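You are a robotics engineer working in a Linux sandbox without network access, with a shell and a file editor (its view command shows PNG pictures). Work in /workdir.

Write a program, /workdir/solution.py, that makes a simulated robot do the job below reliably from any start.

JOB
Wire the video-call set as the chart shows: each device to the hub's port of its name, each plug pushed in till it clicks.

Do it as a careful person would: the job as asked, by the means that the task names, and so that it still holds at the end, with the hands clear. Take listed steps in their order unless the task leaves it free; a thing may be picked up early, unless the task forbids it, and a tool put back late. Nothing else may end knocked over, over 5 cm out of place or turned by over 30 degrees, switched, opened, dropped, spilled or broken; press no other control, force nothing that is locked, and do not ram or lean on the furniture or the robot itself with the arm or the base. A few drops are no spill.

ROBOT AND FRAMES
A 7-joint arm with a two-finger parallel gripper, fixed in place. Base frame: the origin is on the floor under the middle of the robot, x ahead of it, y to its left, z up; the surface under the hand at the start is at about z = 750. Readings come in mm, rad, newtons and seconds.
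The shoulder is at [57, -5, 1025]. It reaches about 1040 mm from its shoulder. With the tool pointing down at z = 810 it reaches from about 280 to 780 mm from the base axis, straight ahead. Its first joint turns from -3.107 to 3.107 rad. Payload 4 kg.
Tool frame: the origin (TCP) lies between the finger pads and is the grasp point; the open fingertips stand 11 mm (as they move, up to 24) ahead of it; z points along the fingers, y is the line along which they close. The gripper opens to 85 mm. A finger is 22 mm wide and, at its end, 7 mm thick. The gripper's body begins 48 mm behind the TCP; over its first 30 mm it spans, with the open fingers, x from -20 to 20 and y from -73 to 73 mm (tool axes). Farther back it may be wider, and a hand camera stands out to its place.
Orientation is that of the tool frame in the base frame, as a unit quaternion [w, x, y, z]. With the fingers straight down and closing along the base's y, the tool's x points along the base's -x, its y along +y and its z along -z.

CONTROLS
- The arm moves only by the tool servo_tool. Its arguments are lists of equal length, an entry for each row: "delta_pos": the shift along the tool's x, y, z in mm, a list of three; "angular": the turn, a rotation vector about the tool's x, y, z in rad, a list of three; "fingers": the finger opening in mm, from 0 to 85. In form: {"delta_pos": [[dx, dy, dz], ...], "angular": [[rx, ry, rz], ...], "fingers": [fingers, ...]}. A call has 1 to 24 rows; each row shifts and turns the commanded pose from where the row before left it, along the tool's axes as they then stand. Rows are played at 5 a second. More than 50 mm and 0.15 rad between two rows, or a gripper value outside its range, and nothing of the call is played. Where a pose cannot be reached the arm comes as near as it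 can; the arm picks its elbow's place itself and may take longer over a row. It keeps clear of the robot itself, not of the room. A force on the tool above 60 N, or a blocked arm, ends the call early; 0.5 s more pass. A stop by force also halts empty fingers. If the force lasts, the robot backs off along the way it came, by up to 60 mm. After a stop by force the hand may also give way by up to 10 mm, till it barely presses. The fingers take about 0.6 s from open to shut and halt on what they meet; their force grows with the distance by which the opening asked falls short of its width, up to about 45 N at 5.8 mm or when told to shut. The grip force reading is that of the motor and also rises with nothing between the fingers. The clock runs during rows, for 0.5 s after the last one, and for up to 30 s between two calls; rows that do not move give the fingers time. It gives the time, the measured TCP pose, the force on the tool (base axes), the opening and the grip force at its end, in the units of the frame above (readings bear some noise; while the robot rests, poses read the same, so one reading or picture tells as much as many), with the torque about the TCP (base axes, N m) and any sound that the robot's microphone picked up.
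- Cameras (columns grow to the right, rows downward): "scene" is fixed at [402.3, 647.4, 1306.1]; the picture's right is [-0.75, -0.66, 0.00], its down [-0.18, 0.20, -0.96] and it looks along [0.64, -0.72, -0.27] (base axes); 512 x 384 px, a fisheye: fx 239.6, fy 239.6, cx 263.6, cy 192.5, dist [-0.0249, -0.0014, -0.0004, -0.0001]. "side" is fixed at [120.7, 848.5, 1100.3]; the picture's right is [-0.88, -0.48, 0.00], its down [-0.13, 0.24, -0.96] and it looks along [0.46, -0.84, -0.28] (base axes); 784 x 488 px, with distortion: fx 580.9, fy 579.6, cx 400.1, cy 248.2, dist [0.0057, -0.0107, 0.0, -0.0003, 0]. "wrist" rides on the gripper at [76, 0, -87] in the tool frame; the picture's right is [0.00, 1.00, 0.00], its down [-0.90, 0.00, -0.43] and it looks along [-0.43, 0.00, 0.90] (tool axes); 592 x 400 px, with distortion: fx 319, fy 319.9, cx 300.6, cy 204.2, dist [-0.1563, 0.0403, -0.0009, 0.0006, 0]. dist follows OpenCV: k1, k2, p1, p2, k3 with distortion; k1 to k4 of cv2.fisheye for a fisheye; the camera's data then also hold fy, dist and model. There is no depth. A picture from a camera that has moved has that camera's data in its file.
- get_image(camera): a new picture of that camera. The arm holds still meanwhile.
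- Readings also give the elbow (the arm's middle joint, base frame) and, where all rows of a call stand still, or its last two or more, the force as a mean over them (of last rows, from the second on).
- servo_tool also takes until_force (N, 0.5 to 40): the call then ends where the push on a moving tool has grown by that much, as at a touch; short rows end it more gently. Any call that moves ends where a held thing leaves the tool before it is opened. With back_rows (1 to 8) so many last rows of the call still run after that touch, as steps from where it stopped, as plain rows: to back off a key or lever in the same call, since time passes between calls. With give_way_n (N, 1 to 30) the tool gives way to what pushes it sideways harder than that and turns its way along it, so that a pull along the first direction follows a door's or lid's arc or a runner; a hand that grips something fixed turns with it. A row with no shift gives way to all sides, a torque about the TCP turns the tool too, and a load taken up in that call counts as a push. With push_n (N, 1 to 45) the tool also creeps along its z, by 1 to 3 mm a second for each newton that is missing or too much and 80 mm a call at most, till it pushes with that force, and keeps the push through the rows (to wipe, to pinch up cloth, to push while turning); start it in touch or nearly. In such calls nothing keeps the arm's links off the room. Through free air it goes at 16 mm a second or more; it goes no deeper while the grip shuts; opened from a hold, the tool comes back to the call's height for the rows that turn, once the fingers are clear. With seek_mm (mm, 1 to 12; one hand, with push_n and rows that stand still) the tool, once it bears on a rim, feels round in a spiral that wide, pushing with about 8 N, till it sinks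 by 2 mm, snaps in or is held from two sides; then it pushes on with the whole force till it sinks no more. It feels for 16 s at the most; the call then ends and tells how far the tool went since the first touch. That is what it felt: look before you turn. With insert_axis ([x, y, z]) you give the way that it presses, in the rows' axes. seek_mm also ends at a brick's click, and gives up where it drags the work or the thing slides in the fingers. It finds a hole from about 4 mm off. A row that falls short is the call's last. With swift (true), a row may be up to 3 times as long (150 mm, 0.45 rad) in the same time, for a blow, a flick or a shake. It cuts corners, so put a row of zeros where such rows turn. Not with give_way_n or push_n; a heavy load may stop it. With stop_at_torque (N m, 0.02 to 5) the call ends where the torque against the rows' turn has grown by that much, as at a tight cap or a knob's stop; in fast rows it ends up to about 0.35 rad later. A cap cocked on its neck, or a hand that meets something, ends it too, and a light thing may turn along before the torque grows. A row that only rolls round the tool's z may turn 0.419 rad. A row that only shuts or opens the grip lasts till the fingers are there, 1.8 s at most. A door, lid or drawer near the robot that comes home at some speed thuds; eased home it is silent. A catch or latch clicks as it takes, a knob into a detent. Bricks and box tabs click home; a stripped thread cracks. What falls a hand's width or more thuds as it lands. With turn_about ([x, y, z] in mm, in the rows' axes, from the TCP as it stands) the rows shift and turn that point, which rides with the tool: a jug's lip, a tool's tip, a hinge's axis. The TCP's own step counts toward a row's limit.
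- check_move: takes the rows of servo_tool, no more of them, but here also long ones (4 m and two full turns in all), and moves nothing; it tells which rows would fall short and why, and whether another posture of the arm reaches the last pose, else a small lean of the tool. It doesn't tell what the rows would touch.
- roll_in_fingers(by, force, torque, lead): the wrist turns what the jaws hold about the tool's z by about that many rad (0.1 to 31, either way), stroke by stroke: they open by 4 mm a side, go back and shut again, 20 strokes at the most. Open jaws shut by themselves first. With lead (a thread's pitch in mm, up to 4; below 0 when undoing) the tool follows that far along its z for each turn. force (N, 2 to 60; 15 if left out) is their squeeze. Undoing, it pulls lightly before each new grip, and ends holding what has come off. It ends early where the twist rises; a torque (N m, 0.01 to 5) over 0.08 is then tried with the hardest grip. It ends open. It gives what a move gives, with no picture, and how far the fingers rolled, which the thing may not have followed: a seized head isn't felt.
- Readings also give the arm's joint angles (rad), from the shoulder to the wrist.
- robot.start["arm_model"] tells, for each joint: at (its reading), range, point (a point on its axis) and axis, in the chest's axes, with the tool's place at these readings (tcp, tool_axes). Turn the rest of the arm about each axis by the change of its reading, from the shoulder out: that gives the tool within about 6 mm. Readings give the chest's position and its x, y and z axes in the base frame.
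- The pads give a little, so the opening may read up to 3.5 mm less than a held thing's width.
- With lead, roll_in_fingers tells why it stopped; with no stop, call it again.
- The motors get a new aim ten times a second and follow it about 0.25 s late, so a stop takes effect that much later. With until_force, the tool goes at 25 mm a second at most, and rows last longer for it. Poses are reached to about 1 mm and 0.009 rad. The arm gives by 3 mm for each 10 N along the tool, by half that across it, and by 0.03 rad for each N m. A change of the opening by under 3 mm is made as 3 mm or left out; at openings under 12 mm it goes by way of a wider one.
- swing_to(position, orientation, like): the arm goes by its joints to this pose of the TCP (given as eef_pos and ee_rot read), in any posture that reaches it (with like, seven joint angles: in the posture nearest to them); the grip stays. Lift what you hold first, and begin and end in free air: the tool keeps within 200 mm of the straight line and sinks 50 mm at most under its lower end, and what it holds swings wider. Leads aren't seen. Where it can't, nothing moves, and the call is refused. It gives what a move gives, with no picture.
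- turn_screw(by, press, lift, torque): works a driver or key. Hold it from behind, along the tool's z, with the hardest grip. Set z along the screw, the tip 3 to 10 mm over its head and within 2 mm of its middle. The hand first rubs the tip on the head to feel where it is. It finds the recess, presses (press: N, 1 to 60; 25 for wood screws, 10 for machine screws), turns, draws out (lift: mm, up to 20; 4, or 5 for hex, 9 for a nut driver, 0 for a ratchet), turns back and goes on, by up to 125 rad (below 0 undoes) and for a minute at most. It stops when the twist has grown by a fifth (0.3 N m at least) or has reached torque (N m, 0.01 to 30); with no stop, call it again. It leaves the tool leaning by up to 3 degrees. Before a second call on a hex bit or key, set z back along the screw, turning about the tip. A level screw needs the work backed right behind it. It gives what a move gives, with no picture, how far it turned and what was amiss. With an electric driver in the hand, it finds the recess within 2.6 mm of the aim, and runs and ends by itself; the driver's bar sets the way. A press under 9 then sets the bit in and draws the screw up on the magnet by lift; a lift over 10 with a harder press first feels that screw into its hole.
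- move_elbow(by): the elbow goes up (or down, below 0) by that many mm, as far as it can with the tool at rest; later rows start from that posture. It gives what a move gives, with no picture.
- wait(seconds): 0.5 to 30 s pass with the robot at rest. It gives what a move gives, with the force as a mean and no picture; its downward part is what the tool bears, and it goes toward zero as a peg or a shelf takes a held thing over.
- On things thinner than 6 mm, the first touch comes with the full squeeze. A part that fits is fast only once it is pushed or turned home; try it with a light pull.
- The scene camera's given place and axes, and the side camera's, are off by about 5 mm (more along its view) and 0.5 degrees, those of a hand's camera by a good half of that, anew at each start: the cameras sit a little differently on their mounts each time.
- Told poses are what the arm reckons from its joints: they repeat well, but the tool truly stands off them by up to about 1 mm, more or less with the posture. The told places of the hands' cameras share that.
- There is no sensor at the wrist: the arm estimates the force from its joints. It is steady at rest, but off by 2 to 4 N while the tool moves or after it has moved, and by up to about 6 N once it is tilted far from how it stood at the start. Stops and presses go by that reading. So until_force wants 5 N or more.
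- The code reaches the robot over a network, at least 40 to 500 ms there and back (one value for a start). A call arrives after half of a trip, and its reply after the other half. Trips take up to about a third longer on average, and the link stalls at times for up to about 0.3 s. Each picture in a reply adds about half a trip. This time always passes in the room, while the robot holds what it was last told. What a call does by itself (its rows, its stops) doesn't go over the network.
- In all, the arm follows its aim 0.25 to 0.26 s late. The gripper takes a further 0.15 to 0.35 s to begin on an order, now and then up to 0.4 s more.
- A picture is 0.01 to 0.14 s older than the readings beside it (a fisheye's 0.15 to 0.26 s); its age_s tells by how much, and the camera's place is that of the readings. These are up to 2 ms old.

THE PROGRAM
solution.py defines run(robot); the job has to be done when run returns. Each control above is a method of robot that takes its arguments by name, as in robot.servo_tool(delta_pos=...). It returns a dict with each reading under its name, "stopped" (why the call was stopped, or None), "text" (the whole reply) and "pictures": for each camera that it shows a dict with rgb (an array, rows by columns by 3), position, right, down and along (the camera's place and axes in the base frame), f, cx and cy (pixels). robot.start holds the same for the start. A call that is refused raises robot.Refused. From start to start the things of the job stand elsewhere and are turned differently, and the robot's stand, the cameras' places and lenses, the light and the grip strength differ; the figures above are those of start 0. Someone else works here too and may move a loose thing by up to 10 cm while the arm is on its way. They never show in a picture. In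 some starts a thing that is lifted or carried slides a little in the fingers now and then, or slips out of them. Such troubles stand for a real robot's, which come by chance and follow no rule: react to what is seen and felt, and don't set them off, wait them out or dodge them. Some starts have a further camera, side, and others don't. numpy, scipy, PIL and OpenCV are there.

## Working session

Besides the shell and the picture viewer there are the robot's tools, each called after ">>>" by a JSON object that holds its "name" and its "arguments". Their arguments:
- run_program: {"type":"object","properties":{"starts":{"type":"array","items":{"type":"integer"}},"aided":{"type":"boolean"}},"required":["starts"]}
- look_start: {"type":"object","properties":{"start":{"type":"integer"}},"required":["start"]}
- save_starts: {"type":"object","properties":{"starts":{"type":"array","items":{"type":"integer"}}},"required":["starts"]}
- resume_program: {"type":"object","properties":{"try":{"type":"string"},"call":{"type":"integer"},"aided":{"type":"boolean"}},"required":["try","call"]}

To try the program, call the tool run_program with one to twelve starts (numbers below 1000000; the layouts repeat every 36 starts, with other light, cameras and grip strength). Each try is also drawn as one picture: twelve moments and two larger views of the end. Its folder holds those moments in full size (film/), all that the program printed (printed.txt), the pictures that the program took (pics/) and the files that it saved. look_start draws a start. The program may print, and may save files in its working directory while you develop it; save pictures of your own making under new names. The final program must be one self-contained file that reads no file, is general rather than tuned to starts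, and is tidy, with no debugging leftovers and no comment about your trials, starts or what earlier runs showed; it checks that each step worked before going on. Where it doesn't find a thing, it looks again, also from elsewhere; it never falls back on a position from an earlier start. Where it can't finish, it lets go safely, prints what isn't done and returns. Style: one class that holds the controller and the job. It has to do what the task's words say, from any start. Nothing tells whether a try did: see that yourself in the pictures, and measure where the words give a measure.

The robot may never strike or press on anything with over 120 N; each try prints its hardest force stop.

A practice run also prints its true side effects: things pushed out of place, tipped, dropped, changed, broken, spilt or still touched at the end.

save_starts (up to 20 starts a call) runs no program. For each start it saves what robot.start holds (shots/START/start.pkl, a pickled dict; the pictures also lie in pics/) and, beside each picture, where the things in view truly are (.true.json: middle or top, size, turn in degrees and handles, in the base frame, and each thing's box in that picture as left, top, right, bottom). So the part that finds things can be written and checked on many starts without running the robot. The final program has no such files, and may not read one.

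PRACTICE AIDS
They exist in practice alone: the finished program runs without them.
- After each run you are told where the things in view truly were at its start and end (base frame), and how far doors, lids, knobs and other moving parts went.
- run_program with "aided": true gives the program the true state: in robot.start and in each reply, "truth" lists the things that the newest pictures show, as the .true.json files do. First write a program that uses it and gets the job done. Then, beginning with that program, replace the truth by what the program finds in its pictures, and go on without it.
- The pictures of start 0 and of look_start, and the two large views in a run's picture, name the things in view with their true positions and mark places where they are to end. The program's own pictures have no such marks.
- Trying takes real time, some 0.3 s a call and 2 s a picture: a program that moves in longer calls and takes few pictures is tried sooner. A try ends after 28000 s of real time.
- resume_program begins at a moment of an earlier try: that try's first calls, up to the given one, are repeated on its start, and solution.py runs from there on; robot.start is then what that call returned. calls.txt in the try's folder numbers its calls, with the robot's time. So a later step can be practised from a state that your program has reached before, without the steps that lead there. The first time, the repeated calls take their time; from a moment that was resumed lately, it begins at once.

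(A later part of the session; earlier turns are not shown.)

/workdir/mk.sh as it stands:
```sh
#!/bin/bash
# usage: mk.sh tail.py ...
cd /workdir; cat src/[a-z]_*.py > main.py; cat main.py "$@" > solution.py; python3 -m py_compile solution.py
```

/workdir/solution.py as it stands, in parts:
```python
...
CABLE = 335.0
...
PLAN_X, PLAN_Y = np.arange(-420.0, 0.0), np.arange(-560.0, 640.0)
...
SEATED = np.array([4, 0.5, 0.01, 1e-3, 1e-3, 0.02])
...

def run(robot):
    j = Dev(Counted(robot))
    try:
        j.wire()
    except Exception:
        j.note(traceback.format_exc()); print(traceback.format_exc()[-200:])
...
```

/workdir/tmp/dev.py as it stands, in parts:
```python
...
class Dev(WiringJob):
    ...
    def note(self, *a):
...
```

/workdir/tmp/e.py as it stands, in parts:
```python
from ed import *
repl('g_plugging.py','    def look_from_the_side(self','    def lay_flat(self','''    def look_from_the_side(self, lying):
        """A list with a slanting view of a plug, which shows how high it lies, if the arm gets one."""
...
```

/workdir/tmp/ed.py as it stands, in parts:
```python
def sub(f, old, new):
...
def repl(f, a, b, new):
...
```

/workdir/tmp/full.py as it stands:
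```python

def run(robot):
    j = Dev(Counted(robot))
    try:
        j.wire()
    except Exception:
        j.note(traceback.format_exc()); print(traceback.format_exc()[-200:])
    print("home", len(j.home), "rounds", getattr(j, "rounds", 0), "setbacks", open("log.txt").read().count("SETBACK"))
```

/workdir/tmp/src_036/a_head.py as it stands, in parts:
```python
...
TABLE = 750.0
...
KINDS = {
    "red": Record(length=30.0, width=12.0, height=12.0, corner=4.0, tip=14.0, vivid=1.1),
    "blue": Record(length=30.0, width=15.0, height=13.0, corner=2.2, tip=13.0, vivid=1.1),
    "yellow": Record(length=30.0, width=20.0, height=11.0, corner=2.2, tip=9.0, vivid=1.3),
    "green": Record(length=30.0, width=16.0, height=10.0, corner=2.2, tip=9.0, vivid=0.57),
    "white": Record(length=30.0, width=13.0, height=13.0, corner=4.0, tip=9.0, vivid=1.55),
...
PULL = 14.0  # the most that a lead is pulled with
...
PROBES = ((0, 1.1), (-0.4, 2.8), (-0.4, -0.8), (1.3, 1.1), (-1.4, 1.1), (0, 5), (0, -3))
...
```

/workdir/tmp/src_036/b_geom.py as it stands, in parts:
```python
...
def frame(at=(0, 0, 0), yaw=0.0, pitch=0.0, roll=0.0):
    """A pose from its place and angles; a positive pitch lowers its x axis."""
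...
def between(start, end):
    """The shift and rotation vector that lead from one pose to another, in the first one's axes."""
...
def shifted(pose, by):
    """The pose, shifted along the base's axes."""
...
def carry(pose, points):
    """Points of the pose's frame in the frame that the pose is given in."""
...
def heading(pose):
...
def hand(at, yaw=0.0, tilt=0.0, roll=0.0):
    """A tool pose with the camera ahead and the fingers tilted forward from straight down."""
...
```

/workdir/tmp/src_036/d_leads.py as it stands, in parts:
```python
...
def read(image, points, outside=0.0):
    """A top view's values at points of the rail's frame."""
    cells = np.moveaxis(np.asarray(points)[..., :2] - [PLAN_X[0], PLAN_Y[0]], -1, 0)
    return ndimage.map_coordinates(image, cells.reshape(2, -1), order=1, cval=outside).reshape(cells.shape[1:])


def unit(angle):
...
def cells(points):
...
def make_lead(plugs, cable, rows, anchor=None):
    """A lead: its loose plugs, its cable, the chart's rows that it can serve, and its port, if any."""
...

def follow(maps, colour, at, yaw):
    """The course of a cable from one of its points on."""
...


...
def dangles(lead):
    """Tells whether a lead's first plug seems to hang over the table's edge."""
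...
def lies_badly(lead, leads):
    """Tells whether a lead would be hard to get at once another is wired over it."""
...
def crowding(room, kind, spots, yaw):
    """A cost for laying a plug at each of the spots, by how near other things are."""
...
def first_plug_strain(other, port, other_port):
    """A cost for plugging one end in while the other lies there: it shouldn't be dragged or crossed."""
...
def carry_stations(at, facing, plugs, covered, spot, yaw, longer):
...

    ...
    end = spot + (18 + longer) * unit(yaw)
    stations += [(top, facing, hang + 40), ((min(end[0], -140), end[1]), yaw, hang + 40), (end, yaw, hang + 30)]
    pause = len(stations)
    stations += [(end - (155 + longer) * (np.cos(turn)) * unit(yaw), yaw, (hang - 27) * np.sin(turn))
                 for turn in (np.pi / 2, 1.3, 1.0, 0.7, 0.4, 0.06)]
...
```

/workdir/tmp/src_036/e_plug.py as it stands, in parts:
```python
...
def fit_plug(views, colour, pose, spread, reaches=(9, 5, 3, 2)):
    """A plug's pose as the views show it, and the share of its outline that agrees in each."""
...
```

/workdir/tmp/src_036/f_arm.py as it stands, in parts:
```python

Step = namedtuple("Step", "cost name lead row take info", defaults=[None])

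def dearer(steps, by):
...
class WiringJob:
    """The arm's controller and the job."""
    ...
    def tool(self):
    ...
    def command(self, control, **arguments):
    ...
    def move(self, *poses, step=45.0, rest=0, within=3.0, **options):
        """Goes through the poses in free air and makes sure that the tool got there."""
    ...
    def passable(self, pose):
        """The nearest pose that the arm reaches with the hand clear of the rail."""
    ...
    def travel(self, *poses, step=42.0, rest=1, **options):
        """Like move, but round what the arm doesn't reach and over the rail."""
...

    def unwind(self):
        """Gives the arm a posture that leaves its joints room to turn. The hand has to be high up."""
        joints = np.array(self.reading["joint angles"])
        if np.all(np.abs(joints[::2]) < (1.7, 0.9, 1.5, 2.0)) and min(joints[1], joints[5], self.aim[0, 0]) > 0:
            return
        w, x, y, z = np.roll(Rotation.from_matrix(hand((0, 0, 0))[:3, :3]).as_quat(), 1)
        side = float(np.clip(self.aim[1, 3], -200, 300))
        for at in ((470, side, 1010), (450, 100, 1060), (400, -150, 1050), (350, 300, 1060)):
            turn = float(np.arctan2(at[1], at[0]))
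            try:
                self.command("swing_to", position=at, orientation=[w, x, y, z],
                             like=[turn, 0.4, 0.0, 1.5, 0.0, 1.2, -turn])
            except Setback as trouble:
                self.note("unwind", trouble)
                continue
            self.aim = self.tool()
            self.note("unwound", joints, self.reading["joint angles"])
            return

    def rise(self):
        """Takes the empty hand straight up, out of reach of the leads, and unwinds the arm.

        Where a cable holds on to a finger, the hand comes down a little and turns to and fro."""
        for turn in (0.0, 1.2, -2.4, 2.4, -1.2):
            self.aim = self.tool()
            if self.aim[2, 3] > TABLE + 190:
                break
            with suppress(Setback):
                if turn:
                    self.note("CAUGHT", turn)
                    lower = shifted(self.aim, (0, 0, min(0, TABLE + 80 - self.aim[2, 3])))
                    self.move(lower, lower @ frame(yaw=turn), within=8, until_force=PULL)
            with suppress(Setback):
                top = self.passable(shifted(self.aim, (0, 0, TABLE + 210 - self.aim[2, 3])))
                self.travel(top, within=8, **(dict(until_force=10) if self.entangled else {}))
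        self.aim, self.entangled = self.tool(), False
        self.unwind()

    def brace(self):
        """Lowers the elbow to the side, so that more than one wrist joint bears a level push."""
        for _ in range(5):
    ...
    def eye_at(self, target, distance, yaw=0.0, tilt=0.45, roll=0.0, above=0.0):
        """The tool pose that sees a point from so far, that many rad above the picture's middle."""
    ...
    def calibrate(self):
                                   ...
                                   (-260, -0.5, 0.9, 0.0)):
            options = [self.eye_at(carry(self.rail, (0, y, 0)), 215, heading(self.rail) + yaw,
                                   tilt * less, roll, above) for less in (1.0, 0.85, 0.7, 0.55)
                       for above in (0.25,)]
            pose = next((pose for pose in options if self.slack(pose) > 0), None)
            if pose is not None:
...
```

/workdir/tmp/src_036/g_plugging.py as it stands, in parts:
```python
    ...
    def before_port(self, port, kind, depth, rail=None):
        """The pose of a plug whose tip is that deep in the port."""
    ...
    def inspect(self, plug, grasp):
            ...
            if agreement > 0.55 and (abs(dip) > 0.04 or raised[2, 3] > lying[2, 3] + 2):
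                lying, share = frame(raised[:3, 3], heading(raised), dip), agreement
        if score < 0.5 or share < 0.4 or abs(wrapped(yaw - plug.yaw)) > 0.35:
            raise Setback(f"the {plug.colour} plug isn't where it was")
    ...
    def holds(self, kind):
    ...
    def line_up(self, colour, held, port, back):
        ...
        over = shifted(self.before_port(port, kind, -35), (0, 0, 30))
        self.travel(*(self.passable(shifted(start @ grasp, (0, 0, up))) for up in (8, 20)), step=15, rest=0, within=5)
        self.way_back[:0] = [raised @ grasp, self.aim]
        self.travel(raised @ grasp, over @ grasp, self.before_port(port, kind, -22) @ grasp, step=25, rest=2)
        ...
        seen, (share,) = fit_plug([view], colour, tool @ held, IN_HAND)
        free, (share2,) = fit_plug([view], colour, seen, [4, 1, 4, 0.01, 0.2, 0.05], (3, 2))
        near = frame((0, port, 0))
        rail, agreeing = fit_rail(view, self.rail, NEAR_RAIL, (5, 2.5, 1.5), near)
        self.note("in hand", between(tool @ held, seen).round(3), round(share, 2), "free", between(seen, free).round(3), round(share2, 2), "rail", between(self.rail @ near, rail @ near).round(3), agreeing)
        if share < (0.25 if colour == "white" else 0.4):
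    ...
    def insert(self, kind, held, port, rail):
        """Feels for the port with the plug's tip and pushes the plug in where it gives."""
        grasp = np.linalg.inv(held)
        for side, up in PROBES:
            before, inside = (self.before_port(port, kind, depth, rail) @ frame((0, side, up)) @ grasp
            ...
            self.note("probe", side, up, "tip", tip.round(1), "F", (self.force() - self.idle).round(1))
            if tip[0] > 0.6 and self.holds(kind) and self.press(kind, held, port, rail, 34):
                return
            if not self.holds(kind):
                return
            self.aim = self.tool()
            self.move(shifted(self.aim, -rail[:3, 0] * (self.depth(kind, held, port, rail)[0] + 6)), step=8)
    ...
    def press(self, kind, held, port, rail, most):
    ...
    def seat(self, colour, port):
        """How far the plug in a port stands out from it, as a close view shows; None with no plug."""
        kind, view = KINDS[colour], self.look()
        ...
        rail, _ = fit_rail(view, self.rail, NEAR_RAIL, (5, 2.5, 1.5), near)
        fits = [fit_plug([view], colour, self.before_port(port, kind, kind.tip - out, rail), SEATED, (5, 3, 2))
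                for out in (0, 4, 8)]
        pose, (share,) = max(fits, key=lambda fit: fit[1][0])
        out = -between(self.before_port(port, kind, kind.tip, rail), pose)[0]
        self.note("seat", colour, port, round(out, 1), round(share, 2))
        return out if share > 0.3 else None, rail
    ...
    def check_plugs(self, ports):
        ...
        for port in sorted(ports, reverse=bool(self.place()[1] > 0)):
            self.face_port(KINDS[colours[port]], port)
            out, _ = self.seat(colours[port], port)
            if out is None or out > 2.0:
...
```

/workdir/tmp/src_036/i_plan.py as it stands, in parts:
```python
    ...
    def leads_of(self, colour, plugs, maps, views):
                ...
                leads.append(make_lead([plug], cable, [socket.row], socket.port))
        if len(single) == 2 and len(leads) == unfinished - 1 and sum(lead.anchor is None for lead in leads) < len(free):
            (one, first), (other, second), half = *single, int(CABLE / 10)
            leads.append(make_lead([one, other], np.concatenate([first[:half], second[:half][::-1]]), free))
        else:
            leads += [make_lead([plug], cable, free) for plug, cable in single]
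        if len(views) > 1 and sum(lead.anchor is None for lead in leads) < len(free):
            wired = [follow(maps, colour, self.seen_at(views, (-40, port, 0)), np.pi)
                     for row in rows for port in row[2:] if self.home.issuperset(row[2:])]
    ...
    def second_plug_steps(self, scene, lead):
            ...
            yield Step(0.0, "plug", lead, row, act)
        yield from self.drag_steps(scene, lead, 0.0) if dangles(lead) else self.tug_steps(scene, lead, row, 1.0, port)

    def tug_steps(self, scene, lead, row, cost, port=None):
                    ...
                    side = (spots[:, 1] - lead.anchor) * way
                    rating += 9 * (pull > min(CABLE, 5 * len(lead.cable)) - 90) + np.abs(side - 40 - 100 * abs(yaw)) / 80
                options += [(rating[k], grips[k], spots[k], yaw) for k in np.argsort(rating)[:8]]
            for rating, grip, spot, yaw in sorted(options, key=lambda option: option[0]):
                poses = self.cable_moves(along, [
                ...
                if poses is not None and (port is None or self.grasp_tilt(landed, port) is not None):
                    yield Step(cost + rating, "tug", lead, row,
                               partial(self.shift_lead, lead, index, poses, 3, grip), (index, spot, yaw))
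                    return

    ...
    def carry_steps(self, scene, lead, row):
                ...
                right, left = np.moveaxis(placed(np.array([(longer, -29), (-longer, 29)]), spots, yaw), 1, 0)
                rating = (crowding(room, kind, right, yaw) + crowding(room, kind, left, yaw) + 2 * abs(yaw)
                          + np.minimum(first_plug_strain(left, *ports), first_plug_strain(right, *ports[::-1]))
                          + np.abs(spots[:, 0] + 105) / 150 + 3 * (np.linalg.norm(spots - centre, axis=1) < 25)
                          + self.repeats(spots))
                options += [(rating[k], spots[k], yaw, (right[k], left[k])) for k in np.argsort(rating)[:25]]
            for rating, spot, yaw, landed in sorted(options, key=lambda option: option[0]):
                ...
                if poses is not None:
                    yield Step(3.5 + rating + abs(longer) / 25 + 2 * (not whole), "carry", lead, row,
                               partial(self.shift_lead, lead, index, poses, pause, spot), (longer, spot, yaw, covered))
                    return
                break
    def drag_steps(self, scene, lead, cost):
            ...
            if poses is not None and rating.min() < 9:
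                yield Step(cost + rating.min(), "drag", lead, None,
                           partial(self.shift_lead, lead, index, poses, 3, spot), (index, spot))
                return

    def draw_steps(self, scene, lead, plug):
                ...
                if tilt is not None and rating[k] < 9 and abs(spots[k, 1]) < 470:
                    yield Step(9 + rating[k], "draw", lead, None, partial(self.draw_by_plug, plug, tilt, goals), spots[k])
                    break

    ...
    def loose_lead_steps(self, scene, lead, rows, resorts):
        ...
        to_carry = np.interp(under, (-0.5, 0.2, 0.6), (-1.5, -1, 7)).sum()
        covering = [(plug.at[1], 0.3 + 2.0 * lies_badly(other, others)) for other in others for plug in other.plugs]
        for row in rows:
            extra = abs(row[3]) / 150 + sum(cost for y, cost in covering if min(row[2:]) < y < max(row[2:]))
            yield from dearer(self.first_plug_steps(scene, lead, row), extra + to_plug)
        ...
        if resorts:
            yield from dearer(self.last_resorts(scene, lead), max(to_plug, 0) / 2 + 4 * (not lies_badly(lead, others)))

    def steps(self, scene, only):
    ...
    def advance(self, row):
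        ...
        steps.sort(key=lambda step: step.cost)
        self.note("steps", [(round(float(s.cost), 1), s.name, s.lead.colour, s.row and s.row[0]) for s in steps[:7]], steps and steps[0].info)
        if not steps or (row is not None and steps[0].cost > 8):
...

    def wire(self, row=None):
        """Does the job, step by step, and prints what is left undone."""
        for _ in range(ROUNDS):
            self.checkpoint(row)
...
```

```bash
cd /workdir && grep -n -B12 -A6 "STOP" runs/036_start27/log.txt | cut -c1-450 | tail -32; echo; grep -B16 -A3 "doesn't find" runs/036_start3/log.txt | cut -c1-260; echo;  grep -B26 -A3 "doesn't find" runs/036_start5/log.txt | cut -c1-260
```

```text
206-[717 #382] probe 0 1.1 tip [4.3 1.3 1.5] F [-0.2  0.2  0.2]
207-[718 #383]   push [6.  0.  1.1] tip [5.2 1.5 1.3] F [-8.7 -0.7  0.8] rot [-0.002 -0.01  -0.001] 12.0 []
208-[720 #384]   push [10.  -0.1  1.9] tip [8.7 1.4 1.2] F [-9.3 -1.1  1.5] rot [-0.003 -0.002 -0.003] 12.0 []
209-[721 #385]   push [14.  -0.2  2.8] tip [9.2 1.4 1.3] F [-14.8  -1.5   1.1] rot [-0.001 -0.01  -0.003] 12.0 []
210-[722 #386]   push [18.  -0.4  3.7] tip [9.8 1.6 1.4] F [-17.6  -2.    1.1] rot [-0.001 -0.006  0.002] 12.0 []
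211-[724 #387]   push [22.  -0.6  4.5] tip [10.8  2.2  1.2] F [-22.7  -3.2   0.4] rot [-0.    -0.004 -0.006] 12.0 []
212-[725 #388]   push [26.  -1.   5.3] tip [15.   1.7  1.4] F [-23.8  -3.6  -0.9] rot [ 0.004 -0.002 -0.005] 12.0 ['snap']
213-[729 #392] seat red 345.0 0.3 0.92
214-[729 #392] checkpoint [-345.0, -265.0, -185.0, -110.0, -66.0, -22.0, 22.0, 66.0, 185.0, 265.0, 345.0]
215-[732 #395] joints [0.557, 0.309, -0.482, 1.625, 0.393, 1.134, -1.157]
216-[732 #395] scene [('red', [([-83.0, 279.0], -0.4, 1.1)], 68, ['SPEAKER'], 345.0)]
217-[732 #395] steps [(0.0, 'plug', 'red', 'SPEAKER'), (1.5, 'tug', 'red', 'SPEAKER'), (3.4, 'plug', 'red', 'SPEAKER'), (8.0, 'drag', 'red', None)] None
218:[738 #396]    STOP None eef_pos: [388.0, 369.4, 826.2] / contact_force: [-1.3, -2.9, 3.6] / finger_gap: 22.5 / grip_force: 0.1 / joint angles: [1.913, 0.951, 0.96, 2.265, -0.133, -0.223, -1.819] / out of reach, approached as far as the arm can: row 7 (row 7: the arm would meet the robot's body; short by 13.0 mm and 0.052 rad) / joints allow a turn about the tool's z of: [2.443, 0.0]
219-[738 #396] SETBACK the arm was held up on its way
220-[751 #399] unwound [ 1.386  0.335  0.056  2.196 -1.742 -0.731  0.07 ] [0.637, 0.503, 0.014, 1.307, -0.005, 1.332, -0.628]
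221-[751 #399] checkpoint [-345.0, -265.0, -185.0, -110.0, -66.0, -22.0, 22.0, 66.0, 185.0, 265.0, 345.0]
222-[759 #407] joints [0.026, 0.173, 0.958, 1.831, -0.387, 1.082, 1.08]
223-[763 #408] unwound [ 0.026  0.173  0.958  1.831 -0.387  1.082  1.08 ] [-0.445, 0.38, 0.014, 1.501, -0.003, 1.257, 0.463]
224-[763 #408] scene [('red', [([-82.0, 278.0], -0.4, 1.2)], 68, ['SPEAKER'], 345.0)]

[229 #107] checkpoint [66.0, 265.0]
[241 #109] unwound [-0.588  0.002  0.133  2.164  0.002  0.974  2.293] [-0.374, 0.358, 0.037, 1.534, -0.01, 1.253, 0.414]
[243 #111] joints [-0.534, 0.016, 0.066, 1.944, -0.175, 0.976, 0.686]
[243 #111] scene [('red', [([-84.0, -64.0], -0.4, 1.2), ([-110.0, -113.0], -0.5, 1.2)], 67, ['SPEAKER'], None), ('blue', [([-156.0, -132.0], 0.1, 1.3), ([-157.0, -220.0], -0.2, 1.3)], 66, ['MIC 2'], None), ('green', [([-66.0, -350.0], -0.9, 1.1), ([-36.0, -296
[243 #111] steps [(3.7, 'plug', 'blue', 'MIC 2'), (7.9, 'carry', 'blue', 'MIC 2')] None
[252 #115] take blue [-156. -132.] 0.08 moved [ 0. -1.] 1.3 share 0.88
[252 #115] 3d blue [0.562, -0.199, 0.279, -0.114, 0.027, 0.001] 0.92 0.027
[255 #117] gap 14.7 34.1 [2.07 1.31 2.38] [ 0.225 -0.058  0.304 -0.     0.002 -0.002] [ 0. -0.  0.  0.  0. -0.]
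[259 #120] in hand [-1.224 -0.106 -0.    -0.     0.     0.029] 0.73 free [ 0.274  0.076 -1.904  0.001  0.135  0.013] 0.79 rail [-0.006 -0.295  0.     0.    -0.    -0.   ] 42
[263 #122] probe 0 1.1 tip [-2.3 -0.6 -0.2] F [-1.4 -0.8  0.8]
[268 #126] probe -0.4 2.8 tip [-0.6  0.9  0.8] F [-0.6 -0.7 -2.5]
[274 #131] probe -0.4 -0.8 tip [-2.1 -0.4 -1.4] F [-1.6 -1.   0.4]
[279 #135] probe 1.3 1.1 tip [0.6 1.4 0.7] F [ 0.7  0.2 -0.3]
[285 #140] probe -1.4 1.1 tip [-2.1 -1.5  0.7] F [-0.2 -0.8  0. ]
[289 #143] probe 0 5 tip [-2.3 -0.1  4.5] F [-2.  -0.6  0.2]
[294 #147] probe 0 -3 tip [-2.5 -0.1 -4. ] F [-0.8  0.3  0.5]
[294 #148] SETBACK the plug doesn't find the port
[303 #152] checkpoint [66.0, 265.0]
[312 #160] joints [0.527, 0.365, -0.579, 1.571, 0.454, 1.171, -1.225]
[312 #160] scene [('red', [([-110.0, -114.0], -0.5, 1.2), ([-84.0, -64.0], -0.4, 1.2)], 67, ['SPEAKER'], None), ('blue', [([-155.0, -132.0], 0.1, 1.3), ([-152.0, -220.0], -0.1, 1.2)], 67, ['MIC 2'], None), ('yellow', [([-106.0, 353.0], -0.2, 1.2), ([-120.0, 29

[312 #157] scene [('red', [([-84.0, -50.0], -0.4, 1.2), ([-62.0, 2.0], -0.4, 1.1)], 67, ['SPEAKER'], None), ('yellow', [([-58.0, 183.0], 0.0, 1.2), ([-55.0, 100.0], -0.1, 1.1)], 68, ['CAMERA'], None), ('white', [([-46.0, 228.0], 0.1, 1.2), ([-50.0, 285.0], 0.1
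[312 #157] steps [(1.2, 'plug', 'yellow', 'CAMERA'), (1.3, 'plug', 'yellow', 'CAMERA'), (8.0, 'carry', 'yellow', 'CAMERA')] None
[320 #161] take yellow [-58. 183.] 0.03 moved [ 0.  -1.5] 1.27 share 0.91
[320 #161] 3d yellow [-0.199, -0.049, 0.441, -0.043, 0.05, -0.001] 0.92 0.05
[324 #163] gap 20.0 39.7 [-1.87  0.56 -0.61] [ 0.194 -0.071  0.186 -0.003  0.003 -0.   ] [ 0.  0. -0. -0. -0. -0.]
[327 #166] in hand [ 0.434 -0.087 -0.     0.    -0.     0.011] 0.79 free [ 0.344 -0.002 -0.597  0.    -0.084  0.003] 0.78 rail [-0.107 -0.142  0.327  0.    -0.    -0.   ] 117
[333 #170] probe 0 1.1 tip [2.8 0.9 1.2] F [-0.8 -0.   0.6]
[335 #171]   push [ 6.  -0.   1.1] tip [3.2 0.9 1.1] F [-9.4 -0.9  1.7] rot [ 0.001 -0.009 -0.002] 20.0 []
[337 #172]   push [10.  -0.1  2.1] tip [4.4 0.9 1.2] F [-14.1  -1.    1.7] rot [-0.003 -0.006  0.003] 20.0 []
[338 #173]   push [14.  -0.2  3. ] tip [9.2 1.5 0.9] F [-13.8  -0.3  -0.1] rot [ 0.001  0.    -0.004] 20.0 ['snap']
[343 #177] seat yellow 185.0 0.3 0.93
[343 #177] checkpoint [-265.0, -66.0, 66.0, 185.0, 265.0]
[346 #180] joints [0.681, 0.393, -0.047, 1.457, 0.206, 1.11, -0.798]
[346 #180] scene [('red', [([-84.0, -50.0], -0.4, 1.2), ([-62.0, 2.0], -0.4, 1.1)], 67, ['SPEAKER'], None), ('yellow', [([-54.0, 101.0], -0.2, 1.2)], 68, ['CAMERA'], 185.0), ('white', [([-46.0, 228.0], 0.1, 1.2), ([-50.0, 285.0], 0.1, 0.9)], 68, ['POWER'], Non
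[346 #180] steps [(0.0, 'plug', 'yellow', 'CAMERA'), (1.6, 'tug', 'yellow', 'CAMERA'), (3.2, 'plug', 'yellow', 'CAMERA'), (8.9, 'drag', 'yellow', None)] None
[354 #184] take yellow [-54. 101.] -0.17 moved [-1.5 -0.5] 1.29 share 0.89
[354 #184] 3d yellow [-0.21, -0.036, 0.608, 0.013, 0.077, -0.001] 0.81 0.077
[358 #186] gap 20.0 39.9 [-1.69 -0.86 -0.24] [ 0.064  0.148  0.33  -0.     0.001 -0.004] [ 0. -0. -0. -0. -0. -0.]
[362 #189] in hand [-0.954 -0.36  -0.     0.    -0.     0.023] 0.65 free [ 1.335  0.046  0.627  0.001 -0.041  0.007] 0.75 rail [-0.027 -0.088  0.242  0.    -0.    -0.   ] 160
[365 #191] probe 0 1.1 tip [-0.1  0.4  0.6] F [-2.2  1.8  0.4]
[369 #194] probe -0.4 2.8 tip [-0.1 -0.8  2.8] F [-0.4  0.1  1. ]
[373 #197] probe -0.4 -0.8 tip [ 0.4 -1.  -0.8] F [-0.8 -0.6 -1. ]
[377 #200] probe 1.3 1.1 tip [0.1 1.8 1.2] F [-0.7  0.2  0.8]
[381 #203] probe -1.4 1.1 tip [ 0.2 -1.2  0. ] F [-1.  -1.7 -0. ]
[385 #206] probe 0 5 tip [0.3 0.4 4.3] F [-1.6 -0.6 -0.6]
[390 #210] probe 0 -3 tip [ 0.3  0.9 -3.7] F [-0.7  1.3  0.4]
[391 #211] SETBACK the plug doesn't find the port
[399 #215] checkpoint [-265.0, -66.0, 66.0, 185.0, 265.0]
[409 #223] joints [0.312, 0.255, 0.904, 1.747, -0.384, 1.049, 0.717]
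[413 #224] unwound [ 0.312  0.255  0.904  1.747 -0.384  1.049  0.717] [-0.351, 0.337, -0.009, 1.566, 0.007, 1.241, 0.34]
```

```bash
cd /workdir && cat > tmp/probes.py <<'EOF'
import re,glob,sys,ast
import numpy as np
rows=[]
for f in sorted(sum([glob.glob(f'/workdir/runs/{p}/log.txt') for p in sys.argv[1:]],[])):
    cur=None; dip=0
    for l in open(f):
        m=re.search(r'#(\d+)\] take (\w+)',l)
        if m: col=m.group(2); dip=0; call=m.group(1)
        m=re.search(r'3d \w+ (\[.*?\]) (\S+) (\S+)',l)
        if m: dip=float(m.group(3)); d3=ast.literal_eval(m.group(1))
        m=re.search(r'in hand \[(.*?)\] (\S+) free \[(.*?)\] (\S+) rail \[(.*?)\] (\d+)',l)
        if m:
            cur=dict(run=f.split('/')[-2],call=call,col=col,dip=dip,ih=np.array(m.group(1).split(),float),share=float(m.group(2)),free=np.array(m.group(3).split(),float),agree=int(m.group(6)),probes=[],ok=True); rows.append(cur)
        m=re.search(r'probe (\S+) (\S+) tip \[(.*?)\]',l)
        if m: cur['probes'].append((float(m.group(1)),float(m.group(2)),np.array(m.group(3).split(),float)))
        if "doesn't find" in l: cur['ok']=False
from collections import Counter
print(len(rows),Counter((r['col'],len(r['probes'])) for r in rows))
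for r in rows:
    if len(r['probes'])>1: print(r['run'],r['call'],r['col'],'dip',r['dip'],'ih',r['ih'][[0,1,5]],r['share'],r['agree'],r['ok'],[(p[0],p[1],p[2][0]) for p in r['probes']])
for c in ('red','blue','yellow','green','white'):
    a=[r for r in rows if r['col']==c]
    y=np.array([r['ih'][5] for r in a]); d=np.array([r['dip'] for r in a]); x=np.array([r['ih'][0] for r in a])
    print(c,len(a),'yaw',y.mean().round(4),y.std().round(4),np.abs(y).max(),'dip',d.mean().round(3),d.std().round(3),(np.abs(d)>0.04).sum(),'x',x.mean().round(2),x.std().round(2))
print([ (r['col'],r['dip'],len(r['probes'])) for r in rows if abs(r['dip'])>0.04])
EOF
python3 tmp/probes.py '036_*' | sed 's/np.float64//g'
```

```text
146 Counter({('blue', 1): 46, ('red', 1): 24, ('white', 1): 23, ('green', 1): 22, ('yellow', 1): 21, ('blue', 2): 2, ('yellow', 5): 1, ('blue', 7): 1, ('green', 4): 1, ('yellow', 4): 1, ('white', 2): 1, ('green', 2): 1, ('yellow', 2): 1, ('yellow', 7): 1})
036_start2 216 yellow dip 0.03 ih [-0.229 -0.86   0.008] 0.71 119 True [(0.0, 1.1, (0.0)), (-0.4, 2.8, (0.5)), (-0.4, -0.8, (0.3)), (1.3, 1.1, (-0.0)), (-1.4, 1.1, (1.5))]
036_start3 115 blue dip 0.027 ih [-1.224 -0.106  0.029] 0.73 42 False [(0.0, 1.1, (-2.3)), (-0.4, 2.8, (-0.6)), (-0.4, -0.8, (-2.1)), (1.3, 1.1, (0.6)), (-1.4, 1.1, (-2.1)), (0.0, 5.0, (-2.3)), (0.0, -3.0, (-2.5))]
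036_start3 267 green dip 0.023 ih [-0.741 -0.123  0.005] 0.79 114 True [(0.0, 1.1, (-0.2)), (-0.4, 2.8, (-0.8)), (-0.4, -0.8, (0.4)), (1.3, 1.1, (1.4))]
036_start3 421 yellow dip 0.07 ih [-0.509  0.075  0.011] 0.8 137 True [(0.0, 1.1, (-0.1)), (-0.4, 2.8, (-0.1)), (-0.4, -0.8, (-0.1)), (1.3, 1.1, (1.2))]
036_start33 94 white dip 0.049 ih [0.514 0.418 0.008] 0.38 139 True [(0.0, 1.1, (-0.6)), (-0.4, 2.8, (3.2))]
036_start34 337 green dip 0.026 ih [-0.695 -0.475  0.008] 0.73 114 True [(0.0, 1.1, (0.5)), (-0.4, 2.8, (1.0))]
036_start35 48 blue dip 0.036 ih [-0.204 -0.252 -0.021] 0.74 94 True [(0.0, 1.1, (-0.2)), (-0.4, 2.8, (5.5))]
036_start35 114 yellow dip 0.149 ih [-0.225 -0.994  0.004] 0.77 112 True [(0.0, 1.1, (0.6)), (-0.4, 2.8, (0.8))]
036_start4 195 blue dip -0.026 ih [ 0.829 -0.918 -0.005] 0.74 93 True [(0.0, 1.1, (0.8)), (-0.4, 2.8, (5.1))]
036_start5 184 yellow dip 0.077 ih [-0.954 -0.36   0.023] 0.65 160 False [(0.0, 1.1, (-0.1)), (-0.4, 2.8, (-0.1)), (-0.4, -0.8, (0.4)), (1.3, 1.1, (0.1)), (-1.4, 1.1, (0.2)), (0.0, 5.0, (0.3)), (0.0, -3.0, (0.3))]
red 24 yaw 0.0245 0.0157 0.054 dip 0.011 0.046 2 x 0.4 0.84
blue 49 yaw 0.0018 0.0166 0.033 dip 0.011 0.028 8 x 0.36 0.92
yellow 25 yaw 0.0116 0.0072 0.025 dip 0.042 0.043 13 x 0.33 0.82
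green 24 yaw 0.0129 0.012 0.039 dip 0.017 0.031 7 x 0.43 0.83
white 24 yaw -0.0072 0.0155 0.035 dip 0.023 0.03 9 x 0.33 0.84
[('white', 0.084, 1), ('yellow', 0.048, 1), ('yellow', 0.046, 1), ('white', 0.042, 1), ('white', 0.048, 1), ('yellow', 0.055, 1), ('yellow', 0.071, 1), ('white', 0.062, 1), ('white', 0.043, 1), ('yellow', 0.049, 1), ('white', 0.058, 1), ('white', 0.043, 1), ('blue', 0.064, 1), ('green', 0.061, 1), ('green', 0.05, 1), ('blue', 0.072, 1), ('blue', 0.057, 1), ('red', 0.224, 1), ('yellow', 0.051, 1), ('green', 0.053, 1), ('yellow', 0.07, 4), ('white', 0.049, 2), ('white', 0.086, 1), ('yellow', 0.061, 1), ('blue', 0.043, 1), ('red', 0.05, 1), ('green', 0.075, 1), ('yellow', 0.149, 2), ('yellow', 0.172, 1), ('blue', 0.085, 1), ('blue', 0.06, 1), ('green', 0.072, 1), ('green', 0.052, 1), ('blue', 0.078, 1), ('blue', 0.047, 1), ('yellow', 0.05, 1), ('yellow', 0.077, 7), ('yellow', 0.041, 1), ('green', 0.072, 1)]
```

```bash
cd /workdir/tmp && cat > e40.py <<'EOF'
from ed import *
# rise: turn away from the wrist's limit first, come down only where a cable may cling
repl('f_arm.py','    def rise(self):','    def brace(self):','''    def rise(self):
        """Takes the empty hand straight up, out of reach of the leads, and unwinds the arm.

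        Where it is held up, the hand turns to and fro; lower down, if a cable may cling to it."""
        way = np.copysign(1, self.reading["joint angles"][6])
        for turn in way * np.array([0.0, 1.2, -2.4, 2.4, -1.2]):
            self.aim = self.tool()
            if self.aim[2, 3] > TABLE + 190:
                break
            with suppress(Setback):
                if turn:
                    self.note("CAUGHT", turn, self.entangled)
                    lower = shifted(self.aim, (0, 0, self.entangled * min(0, TABLE + 80 - self.aim[2, 3])))
                    self.move(lower, lower @ frame(yaw=turn), within=8, until_force=PULL)
            with suppress(Setback):
                top = self.passable(shifted(self.aim, (0, 0, TABLE + 210 - self.aim[2, 3])))
                self.travel(top, within=8, **(dict(until_force=10) if self.entangled else {}))
        self.aim, self.entangled = self.tool(), False
        self.unwind()

''')
repl('f_arm.py','    def unwind(self):','    def rise(self):','''    def unwind(self):
        """Gives the arm a posture that leaves its joints room to turn. The hand has to be high up."""
        joints = np.array(self.reading["joint angles"])
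        upright = min(joints[1], joints[5], self.aim[0, 0]) > 0
        if upright and np.all(np.abs(joints[::2]) < (1.7, 0.9, 1.5, 2.0)):
            return
        side = float(np.clip(self.aim[1, 3], -200, 300))
        for at in ((470, side, 1010), (450, 100, 1060), (400, -150, 1050), (350, 300, 1060)):
            turn = float(np.arctan2(at[1], at[0]))
            with suppress(Setback):
                self.command("swing_to", position=at, orientation=[0.0, 1.0, 0.0, 0.0],
                             like=[turn, 0.4, 0.0, 1.5, 0.0, 1.2, -turn])
                self.aim = self.tool()
                self.note("unwound", joints, self.reading["joint angles"])
                return

''')
sub('f_arm.py','''            options = [self.eye_at(carry(self.rail, (0, y, 0)), 215, heading(self.rail) + yaw,
                                   tilt * less, roll, above) for less in (1.0, 0.85, 0.7, 0.55)
                       for above in (0.25,)]
''','''            options = [self.eye_at(carry(self.rail, (0, y, 0)), 215, heading(self.rail) + yaw,
                                   tilt * less, roll, 0.25) for less in (1.0, 0.85, 0.7, 0.55)]
''')
sub('g_plugging.py','''            self.face_port(KINDS[colours[port]], port)
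            out, _''','''            if np.abs(self.reading["joint angles"][2::2]).max() > 2.2:
                self.rise()
            self.face_port(KINDS[colours[port]], port)
            out, _''')
# small dips are mostly noise
sub('g_plugging.py','''                lying, share = frame(raised[:3, 3], heading(raised), dip), agreement
''','''                dip *= np.interp(abs(dip), (0.02, 0.14), (0.2, 1.0))
                lying, share = frame(raised[:3, 3], heading(raised), dip), agreement
''')
sub('g_plugging.py','''        grasp = np.linalg.inv(held)
        for side, up in PROBES:''','''        grasp, stops = np.linalg.inv(held), []
        for side, up in PROBES:''')
sub('g_plugging.py','''            if tip[0] > 0.6 and self.holds(kind) and self.press(kind, held, port, rail, 34):
                return
            if not self.holds(kind):
                return
''','''            stops.append(tip[0])
            entered = stops[-1] > min(0.6, min(stops) + 1.5)
            if entered and self.holds(kind) and self.press(kind, held, port, rail, 34):
                return
            if not self.holds(kind):
                return
''')
sub('g_plugging.py','''        free, (share2,) = fit_plug([view], colour, seen, [4, 1, 4, 0.01, 0.2, 0.05], (3, 2))
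''','')
sub('g_plugging.py',''' "free", between(seen, free).round(3), round(share2, 2),''',''' "free [0] 0",''')
sub('i_plan.py','''            except Setback as trouble:
                self.note("SETBACK", trouble)
''','''            except (Setback, ValueError, LookupError, cv2.error) as trouble:
                self.note("SETBACK", trouble, "" if isinstance(trouble, Setback) else traceback.format_exc())
                print(f"Looking again, since {trouble}.")
''')
EOF
python3 e40.py && cd .. && python3 - <<'EOF'
exec(open('/workdir/src/a_head.py').read()+open('/workdir/src/b_geom.py').read())
print(np.roll(Rotation.from_matrix(hand((0,0,0))[:3,:3]).as_quat(),1))
EOF
grep -h -o "SETBACK.*" runs/036_*/log.txt | sort | uniq -c; awk 'length>110 && !/self.note/ {print FILENAME": "FNR": "length}' src/*.py
```

```text
[6.123234e-17 1.000000e+00 0.000000e+00 0.000000e+00]
      2 SETBACK the arm was held up on its way
      2 SETBACK the plug doesn't find the port
      2 SETBACK there is no good way to go on from this view
src/d_leads.py: 52: 111
src/d_leads.py: 323: 112
src/g_plugging.py: 112: 118
src/g_plugging.py: 192: 111
src/i_plan.py: 60: 120
src/i_plan.py: 96: 118
src/i_plan.py: 118: 121
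src/i_plan.py: 167: 111
src/i_plan.py: 168: 111
src/i_plan.py: 179: 119
src/i_plan.py: 218: 122
src/i_plan.py: 242: 116
src/i_plan.py: 248: 119
```

```bash
cd /workdir/tmp && cat > e41.py <<'EOF'
from ed import *
sub('f_arm.py','Step = namedtuple("Step", "cost name lead row take info", defaults=[None])','''# ------------------------------------------------------------------------------------- the job
Step = namedtuple("Step", "cost name lead row take")''')
sub('d_leads.py','''    cells = np.moveaxis(np.asarray(points)[..., :2] - [PLAN_X[0], PLAN_Y[0]], -1, 0)
    return ndimage.map_coordinates(image, cells.reshape(2, -1), order=1, cval=outside).reshape(cells.shape[1:])
''','''    places = np.moveaxis(np.asarray(points)[..., :2] - [PLAN_X[0], PLAN_Y[0]], -1, 0)
    values = ndimage.map_coordinates(image, places.reshape(2, -1), order=1, cval=outside)
    return values.reshape(places.shape[1:])
''')
sub('d_leads.py','''    stations += [(top, facing, hang + 40), ((min(end[0], -140), end[1]), yaw, hang + 40), (end, yaw, hang + 30)]
''','''    stations += [(top, facing, hang + 40), ((min(end[0], -140), end[1]), yaw, hang + 40),
                 (end, yaw, hang + 30)]
''')
sub('d_leads.py','(155 + longer) * (np.cos(turn)) * unit(yaw)','(155 + longer) * np.cos(turn) * unit(yaw)')
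sub('g_plugging.py','''        self.travel(*(self.passable(shifted(start @ grasp, (0, 0, up))) for up in (8, 20)), step=15, rest=0, within=5)
''','''        lifted = [self.passable(shifted(start @ grasp, (0, 0, up))) for up in (8, 20)]
        self.travel(*lifted, step=15, rest=0, within=5)
''')
sub('g_plugging.py','''        fits = [fit_plug([view], colour, self.before_port(port, kind, kind.tip - out, rail), SEATED, (5, 3, 2))
                for out in (0, 4, 8)]
''','''        guesses = [self.before_port(port, kind, kind.tip - out, rail) for out in (0, 4, 8)]
        fits = [fit_plug([view], colour, guess, SEATED, (5, 3, 2)) for guess in guesses]
''')
sub('g_plugging.py','''        out = -between(self.before_port(port, kind, kind.tip, rail), pose)[0]
''','''        out = -between(guesses[0], pose)[0]
''')
sub('g_plugging.py','''        """How far the plug in a port stands out from it, as a close view shows; None with no plug."""''',
'''        """How far the plug in a port stands out (None with no plug), and the rail's pose, as seen."""''')
sub('g_plugging.py','''            if entered and self.holds(kind) and self.press(kind, held, port, rail, 34):
                return
            if not self.holds(kind):
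                return
''','''            pressed = entered and self.holds(kind) and self.press(kind, held, port, rail, 34)
            if pressed or not self.holds(kind):
                return
''')
sub('i_plan.py','''        if len(single) == 2 and len(leads) == unfinished - 1 and sum(lead.anchor is None for lead in leads) < len(free):
            (one, first), (other, second), half = *single, int(CABLE / 10)
            leads.append(make_lead([one, other], np.concatenate([first[:half], second[:half][::-1]]), free))
        else:
            leads += [make_lead([plug], cable, free) for plug, cable in single]
        if len(views) > 1 and sum(lead.anchor is None for lead in leads) < len(free):
''','''        if len(single) == 2 and len(leads) == unfinished - 1 and count_loose(leads) < len(free):
            (one, first), (other, second), half = *single, int(CABLE / 10)
            leads.append(make_lead([one, other], np.concatenate([first[:half], second[:half][::-1]]), free))
        else:
            leads += [make_lead([plug], cable, free) for plug, cable in single]
        if len(views) > 1 and count_loose(leads) < len(free):
''')
sub('d_leads.py','''def follow(maps''','''def count_loose(leads):
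    return sum(lead.anchor is None for lead in leads)


def follow(maps''')
sub('i_plan.py','''        yield from self.drag_steps(scene, lead, 0.0) if dangles(lead) else self.tug_steps(scene, lead, row, 1.0, port)
''','''        if dangles(lead):
            yield from self.drag_steps(scene, lead, 0.0)
        else:
            yield from self.tug_steps(scene, lead, row, 1.0, port)
''')
sub('i_plan.py','''                    rating += 9 * (pull > min(CABLE, 5 * len(lead.cable)) - 90) + np.abs(side - 40 - 100 * abs(yaw)) / 80
''','''                    rating += 9 * (pull > min(CABLE, 5 * len(lead.cable)) - 90)
                    rating += np.abs(side - 40 - 100 * abs(yaw)) / 80
''')
sub('i_plan.py','''                    yield Step(cost + rating, "tug", lead, row,
                               partial(self.shift_lead, lead, index, poses, 3, grip), (index, spot, yaw))
''','''                    act = partial(self.shift_lead, lead, index, poses, 3, grip)
                    yield Step(cost + rating, "tug", lead, row, act)
''')
sub('i_plan.py','''                rating = (crowding(room, kind, right, yaw) + crowding(room, kind, left, yaw) + 2 * abs(yaw)
                          + np.minimum(first_plug_strain(left, *ports), first_plug_strain(right, *ports[::-1]))
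                          + np.abs(spots[:, 0] + 105) / 150 + 3 * (np.linalg.norm(spots - centre, axis=1) < 25)
                          + self.repeats(spots))
''','''                strain = np.minimum(first_plug_strain(left, *ports), first_plug_strain(right, *ports[::-1]))
                rating = (crowding(room, kind, right, yaw) + crowding(room, kind, left, yaw) + 2 * abs(yaw)
                          + strain + np.abs(spots[:, 0] + 105) / 150 + self.repeats(spots)
                          + 3 * (np.linalg.norm(spots - centre, axis=1) < 25))
''')
sub('i_plan.py','''                    yield Step(3.5 + rating + abs(longer) / 25 + 2 * (not whole), "carry", lead, row,
                               partial(self.shift_lead, lead, index, poses, pause, spot), (longer, spot, yaw, covered))
''','''                    act = partial(self.shift_lead, lead, index, poses, pause, spot)
                    yield Step(3.5 + rating + abs(longer) / 25 + 2 * (not whole), "carry", lead, row, act)
''')
sub('i_plan.py','''                yield Step(cost + rating.min(), "drag", lead, None,
                           partial(self.shift_lead, lead, index, poses, 3, spot), (index, spot))
''','''                act = partial(self.shift_lead, lead, index, poses, 3, spot)
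                yield Step(cost + rating.min(), "drag", lead, None, act)
''')
sub('i_plan.py','''                    yield Step(9 + rating[k], "draw", lead, None, partial(self.draw_by_plug, plug, tilt, goals), spots[k])
''','''                    act = partial(self.draw_by_plug, plug, tilt, goals)
                    yield Step(9 + rating[k], "draw", lead, None, act)
''')
sub('i_plan.py','''        covering = [(plug.at[1], 0.3 + 2.0 * lies_badly(other, others)) for other in others for plug in other.plugs]
''','''        covering = [(plug.at[1], 0.3 + 2.0 * lies_badly(other, others))
                    for other in others for plug in other.plugs]
''')
sub('i_plan.py','''            yield from dearer(self.last_resorts(scene, lead), max(to_plug, 0) / 2 + 4 * (not lies_badly(lead, others)))
''','''            extra = max(to_plug, 0) / 2 + 4 * (not lies_badly(lead, others))
            yield from dearer(self.last_resorts(scene, lead), extra)
''')
sub('i_plan.py',', steps and steps[0].info)',')')
EOF
python3 e41.py && cd .. && cat > final.py <<'EOF'
"""Builds the clean solution.py from src (drops the note and checkpoint lines)."""
import glob,re
s=''.join(open(f).read() for f in sorted(glob.glob('/workdir/src/[a-z]_*.py')))
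s=''.join(l for l in s.splitlines(True) if not re.match(r'\s*self\.(note|checkpoint)\(',l))
a='''    def wire(self, row=None):
        """Does the job, step by step, and prints what is left undone."""
'''
assert a in s
s=s.replace(a,'''    def wire(self):
        """Does the job, step by step, and prints what is left undone."""
        row = None
''')
s=re.sub(r'\n+(\n# -----+ [^\n]*\n)',r'\n\n\1',s)
s+='''

def run(robot):
    WiringJob(robot).wire()
'''
open('/workdir/solution.py','w').write(s)
EOF
python3 final.py && python3 -m py_compile solution.py && wc solution.py && awk 'length>110 {print FNR": "length}' solution.py; python3 -m pyflakes solution.py 2>&1 | head; python3 - <<'EOF'
import ast,re
src=open('/workdir/solution.py').read()
t=ast.parse(src)
names=[n.name for n in ast.walk(t) if isinstance(n,(ast.FunctionDef,ast.ClassDef))]
names+=[x.id for n in t.body if isinstance(n,ast.Assign) for tt in n.targets for x in ast.walk(tt) if isinstance(x,ast.Name)]
for n in names:
    if len(re.findall(r'\b'+n+r'\b',src))<2: print('unused',n)
for f in ast.walk(t):
    if isinstance(f,ast.FunctionDef):
        st={x.id for x in ast.walk(f) if isinstance(x,ast.Name) and isinstance(x.ctx,ast.Store)}|{a.arg for a in f.args.args}
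        ld={x.id for x in ast.walk(f) if isinstance(x,ast.Name) and isinstance(x.ctx,ast.Load)}
        u=st-ld-{'_'}
        if u: print(f.name,u)
attrs=re.findall(r'self\.(\w+)',src)
from collections import Counter
print([a for a,c in Counter(attrs).items() if c==1 and a not in names])
EOF
```

```text
 1598 10374 83061 solution.py
python3.13: No module named pyflakes
unused run
unused __init__
[]
```

```bash
cd /workdir && cp solution.py tmp/final_037.py && ./mk.sh tmp/dev.py tmp/full.py && rm -rf tmp/src_037 && cp -r src tmp/src_037
```

```text
(no output)
```

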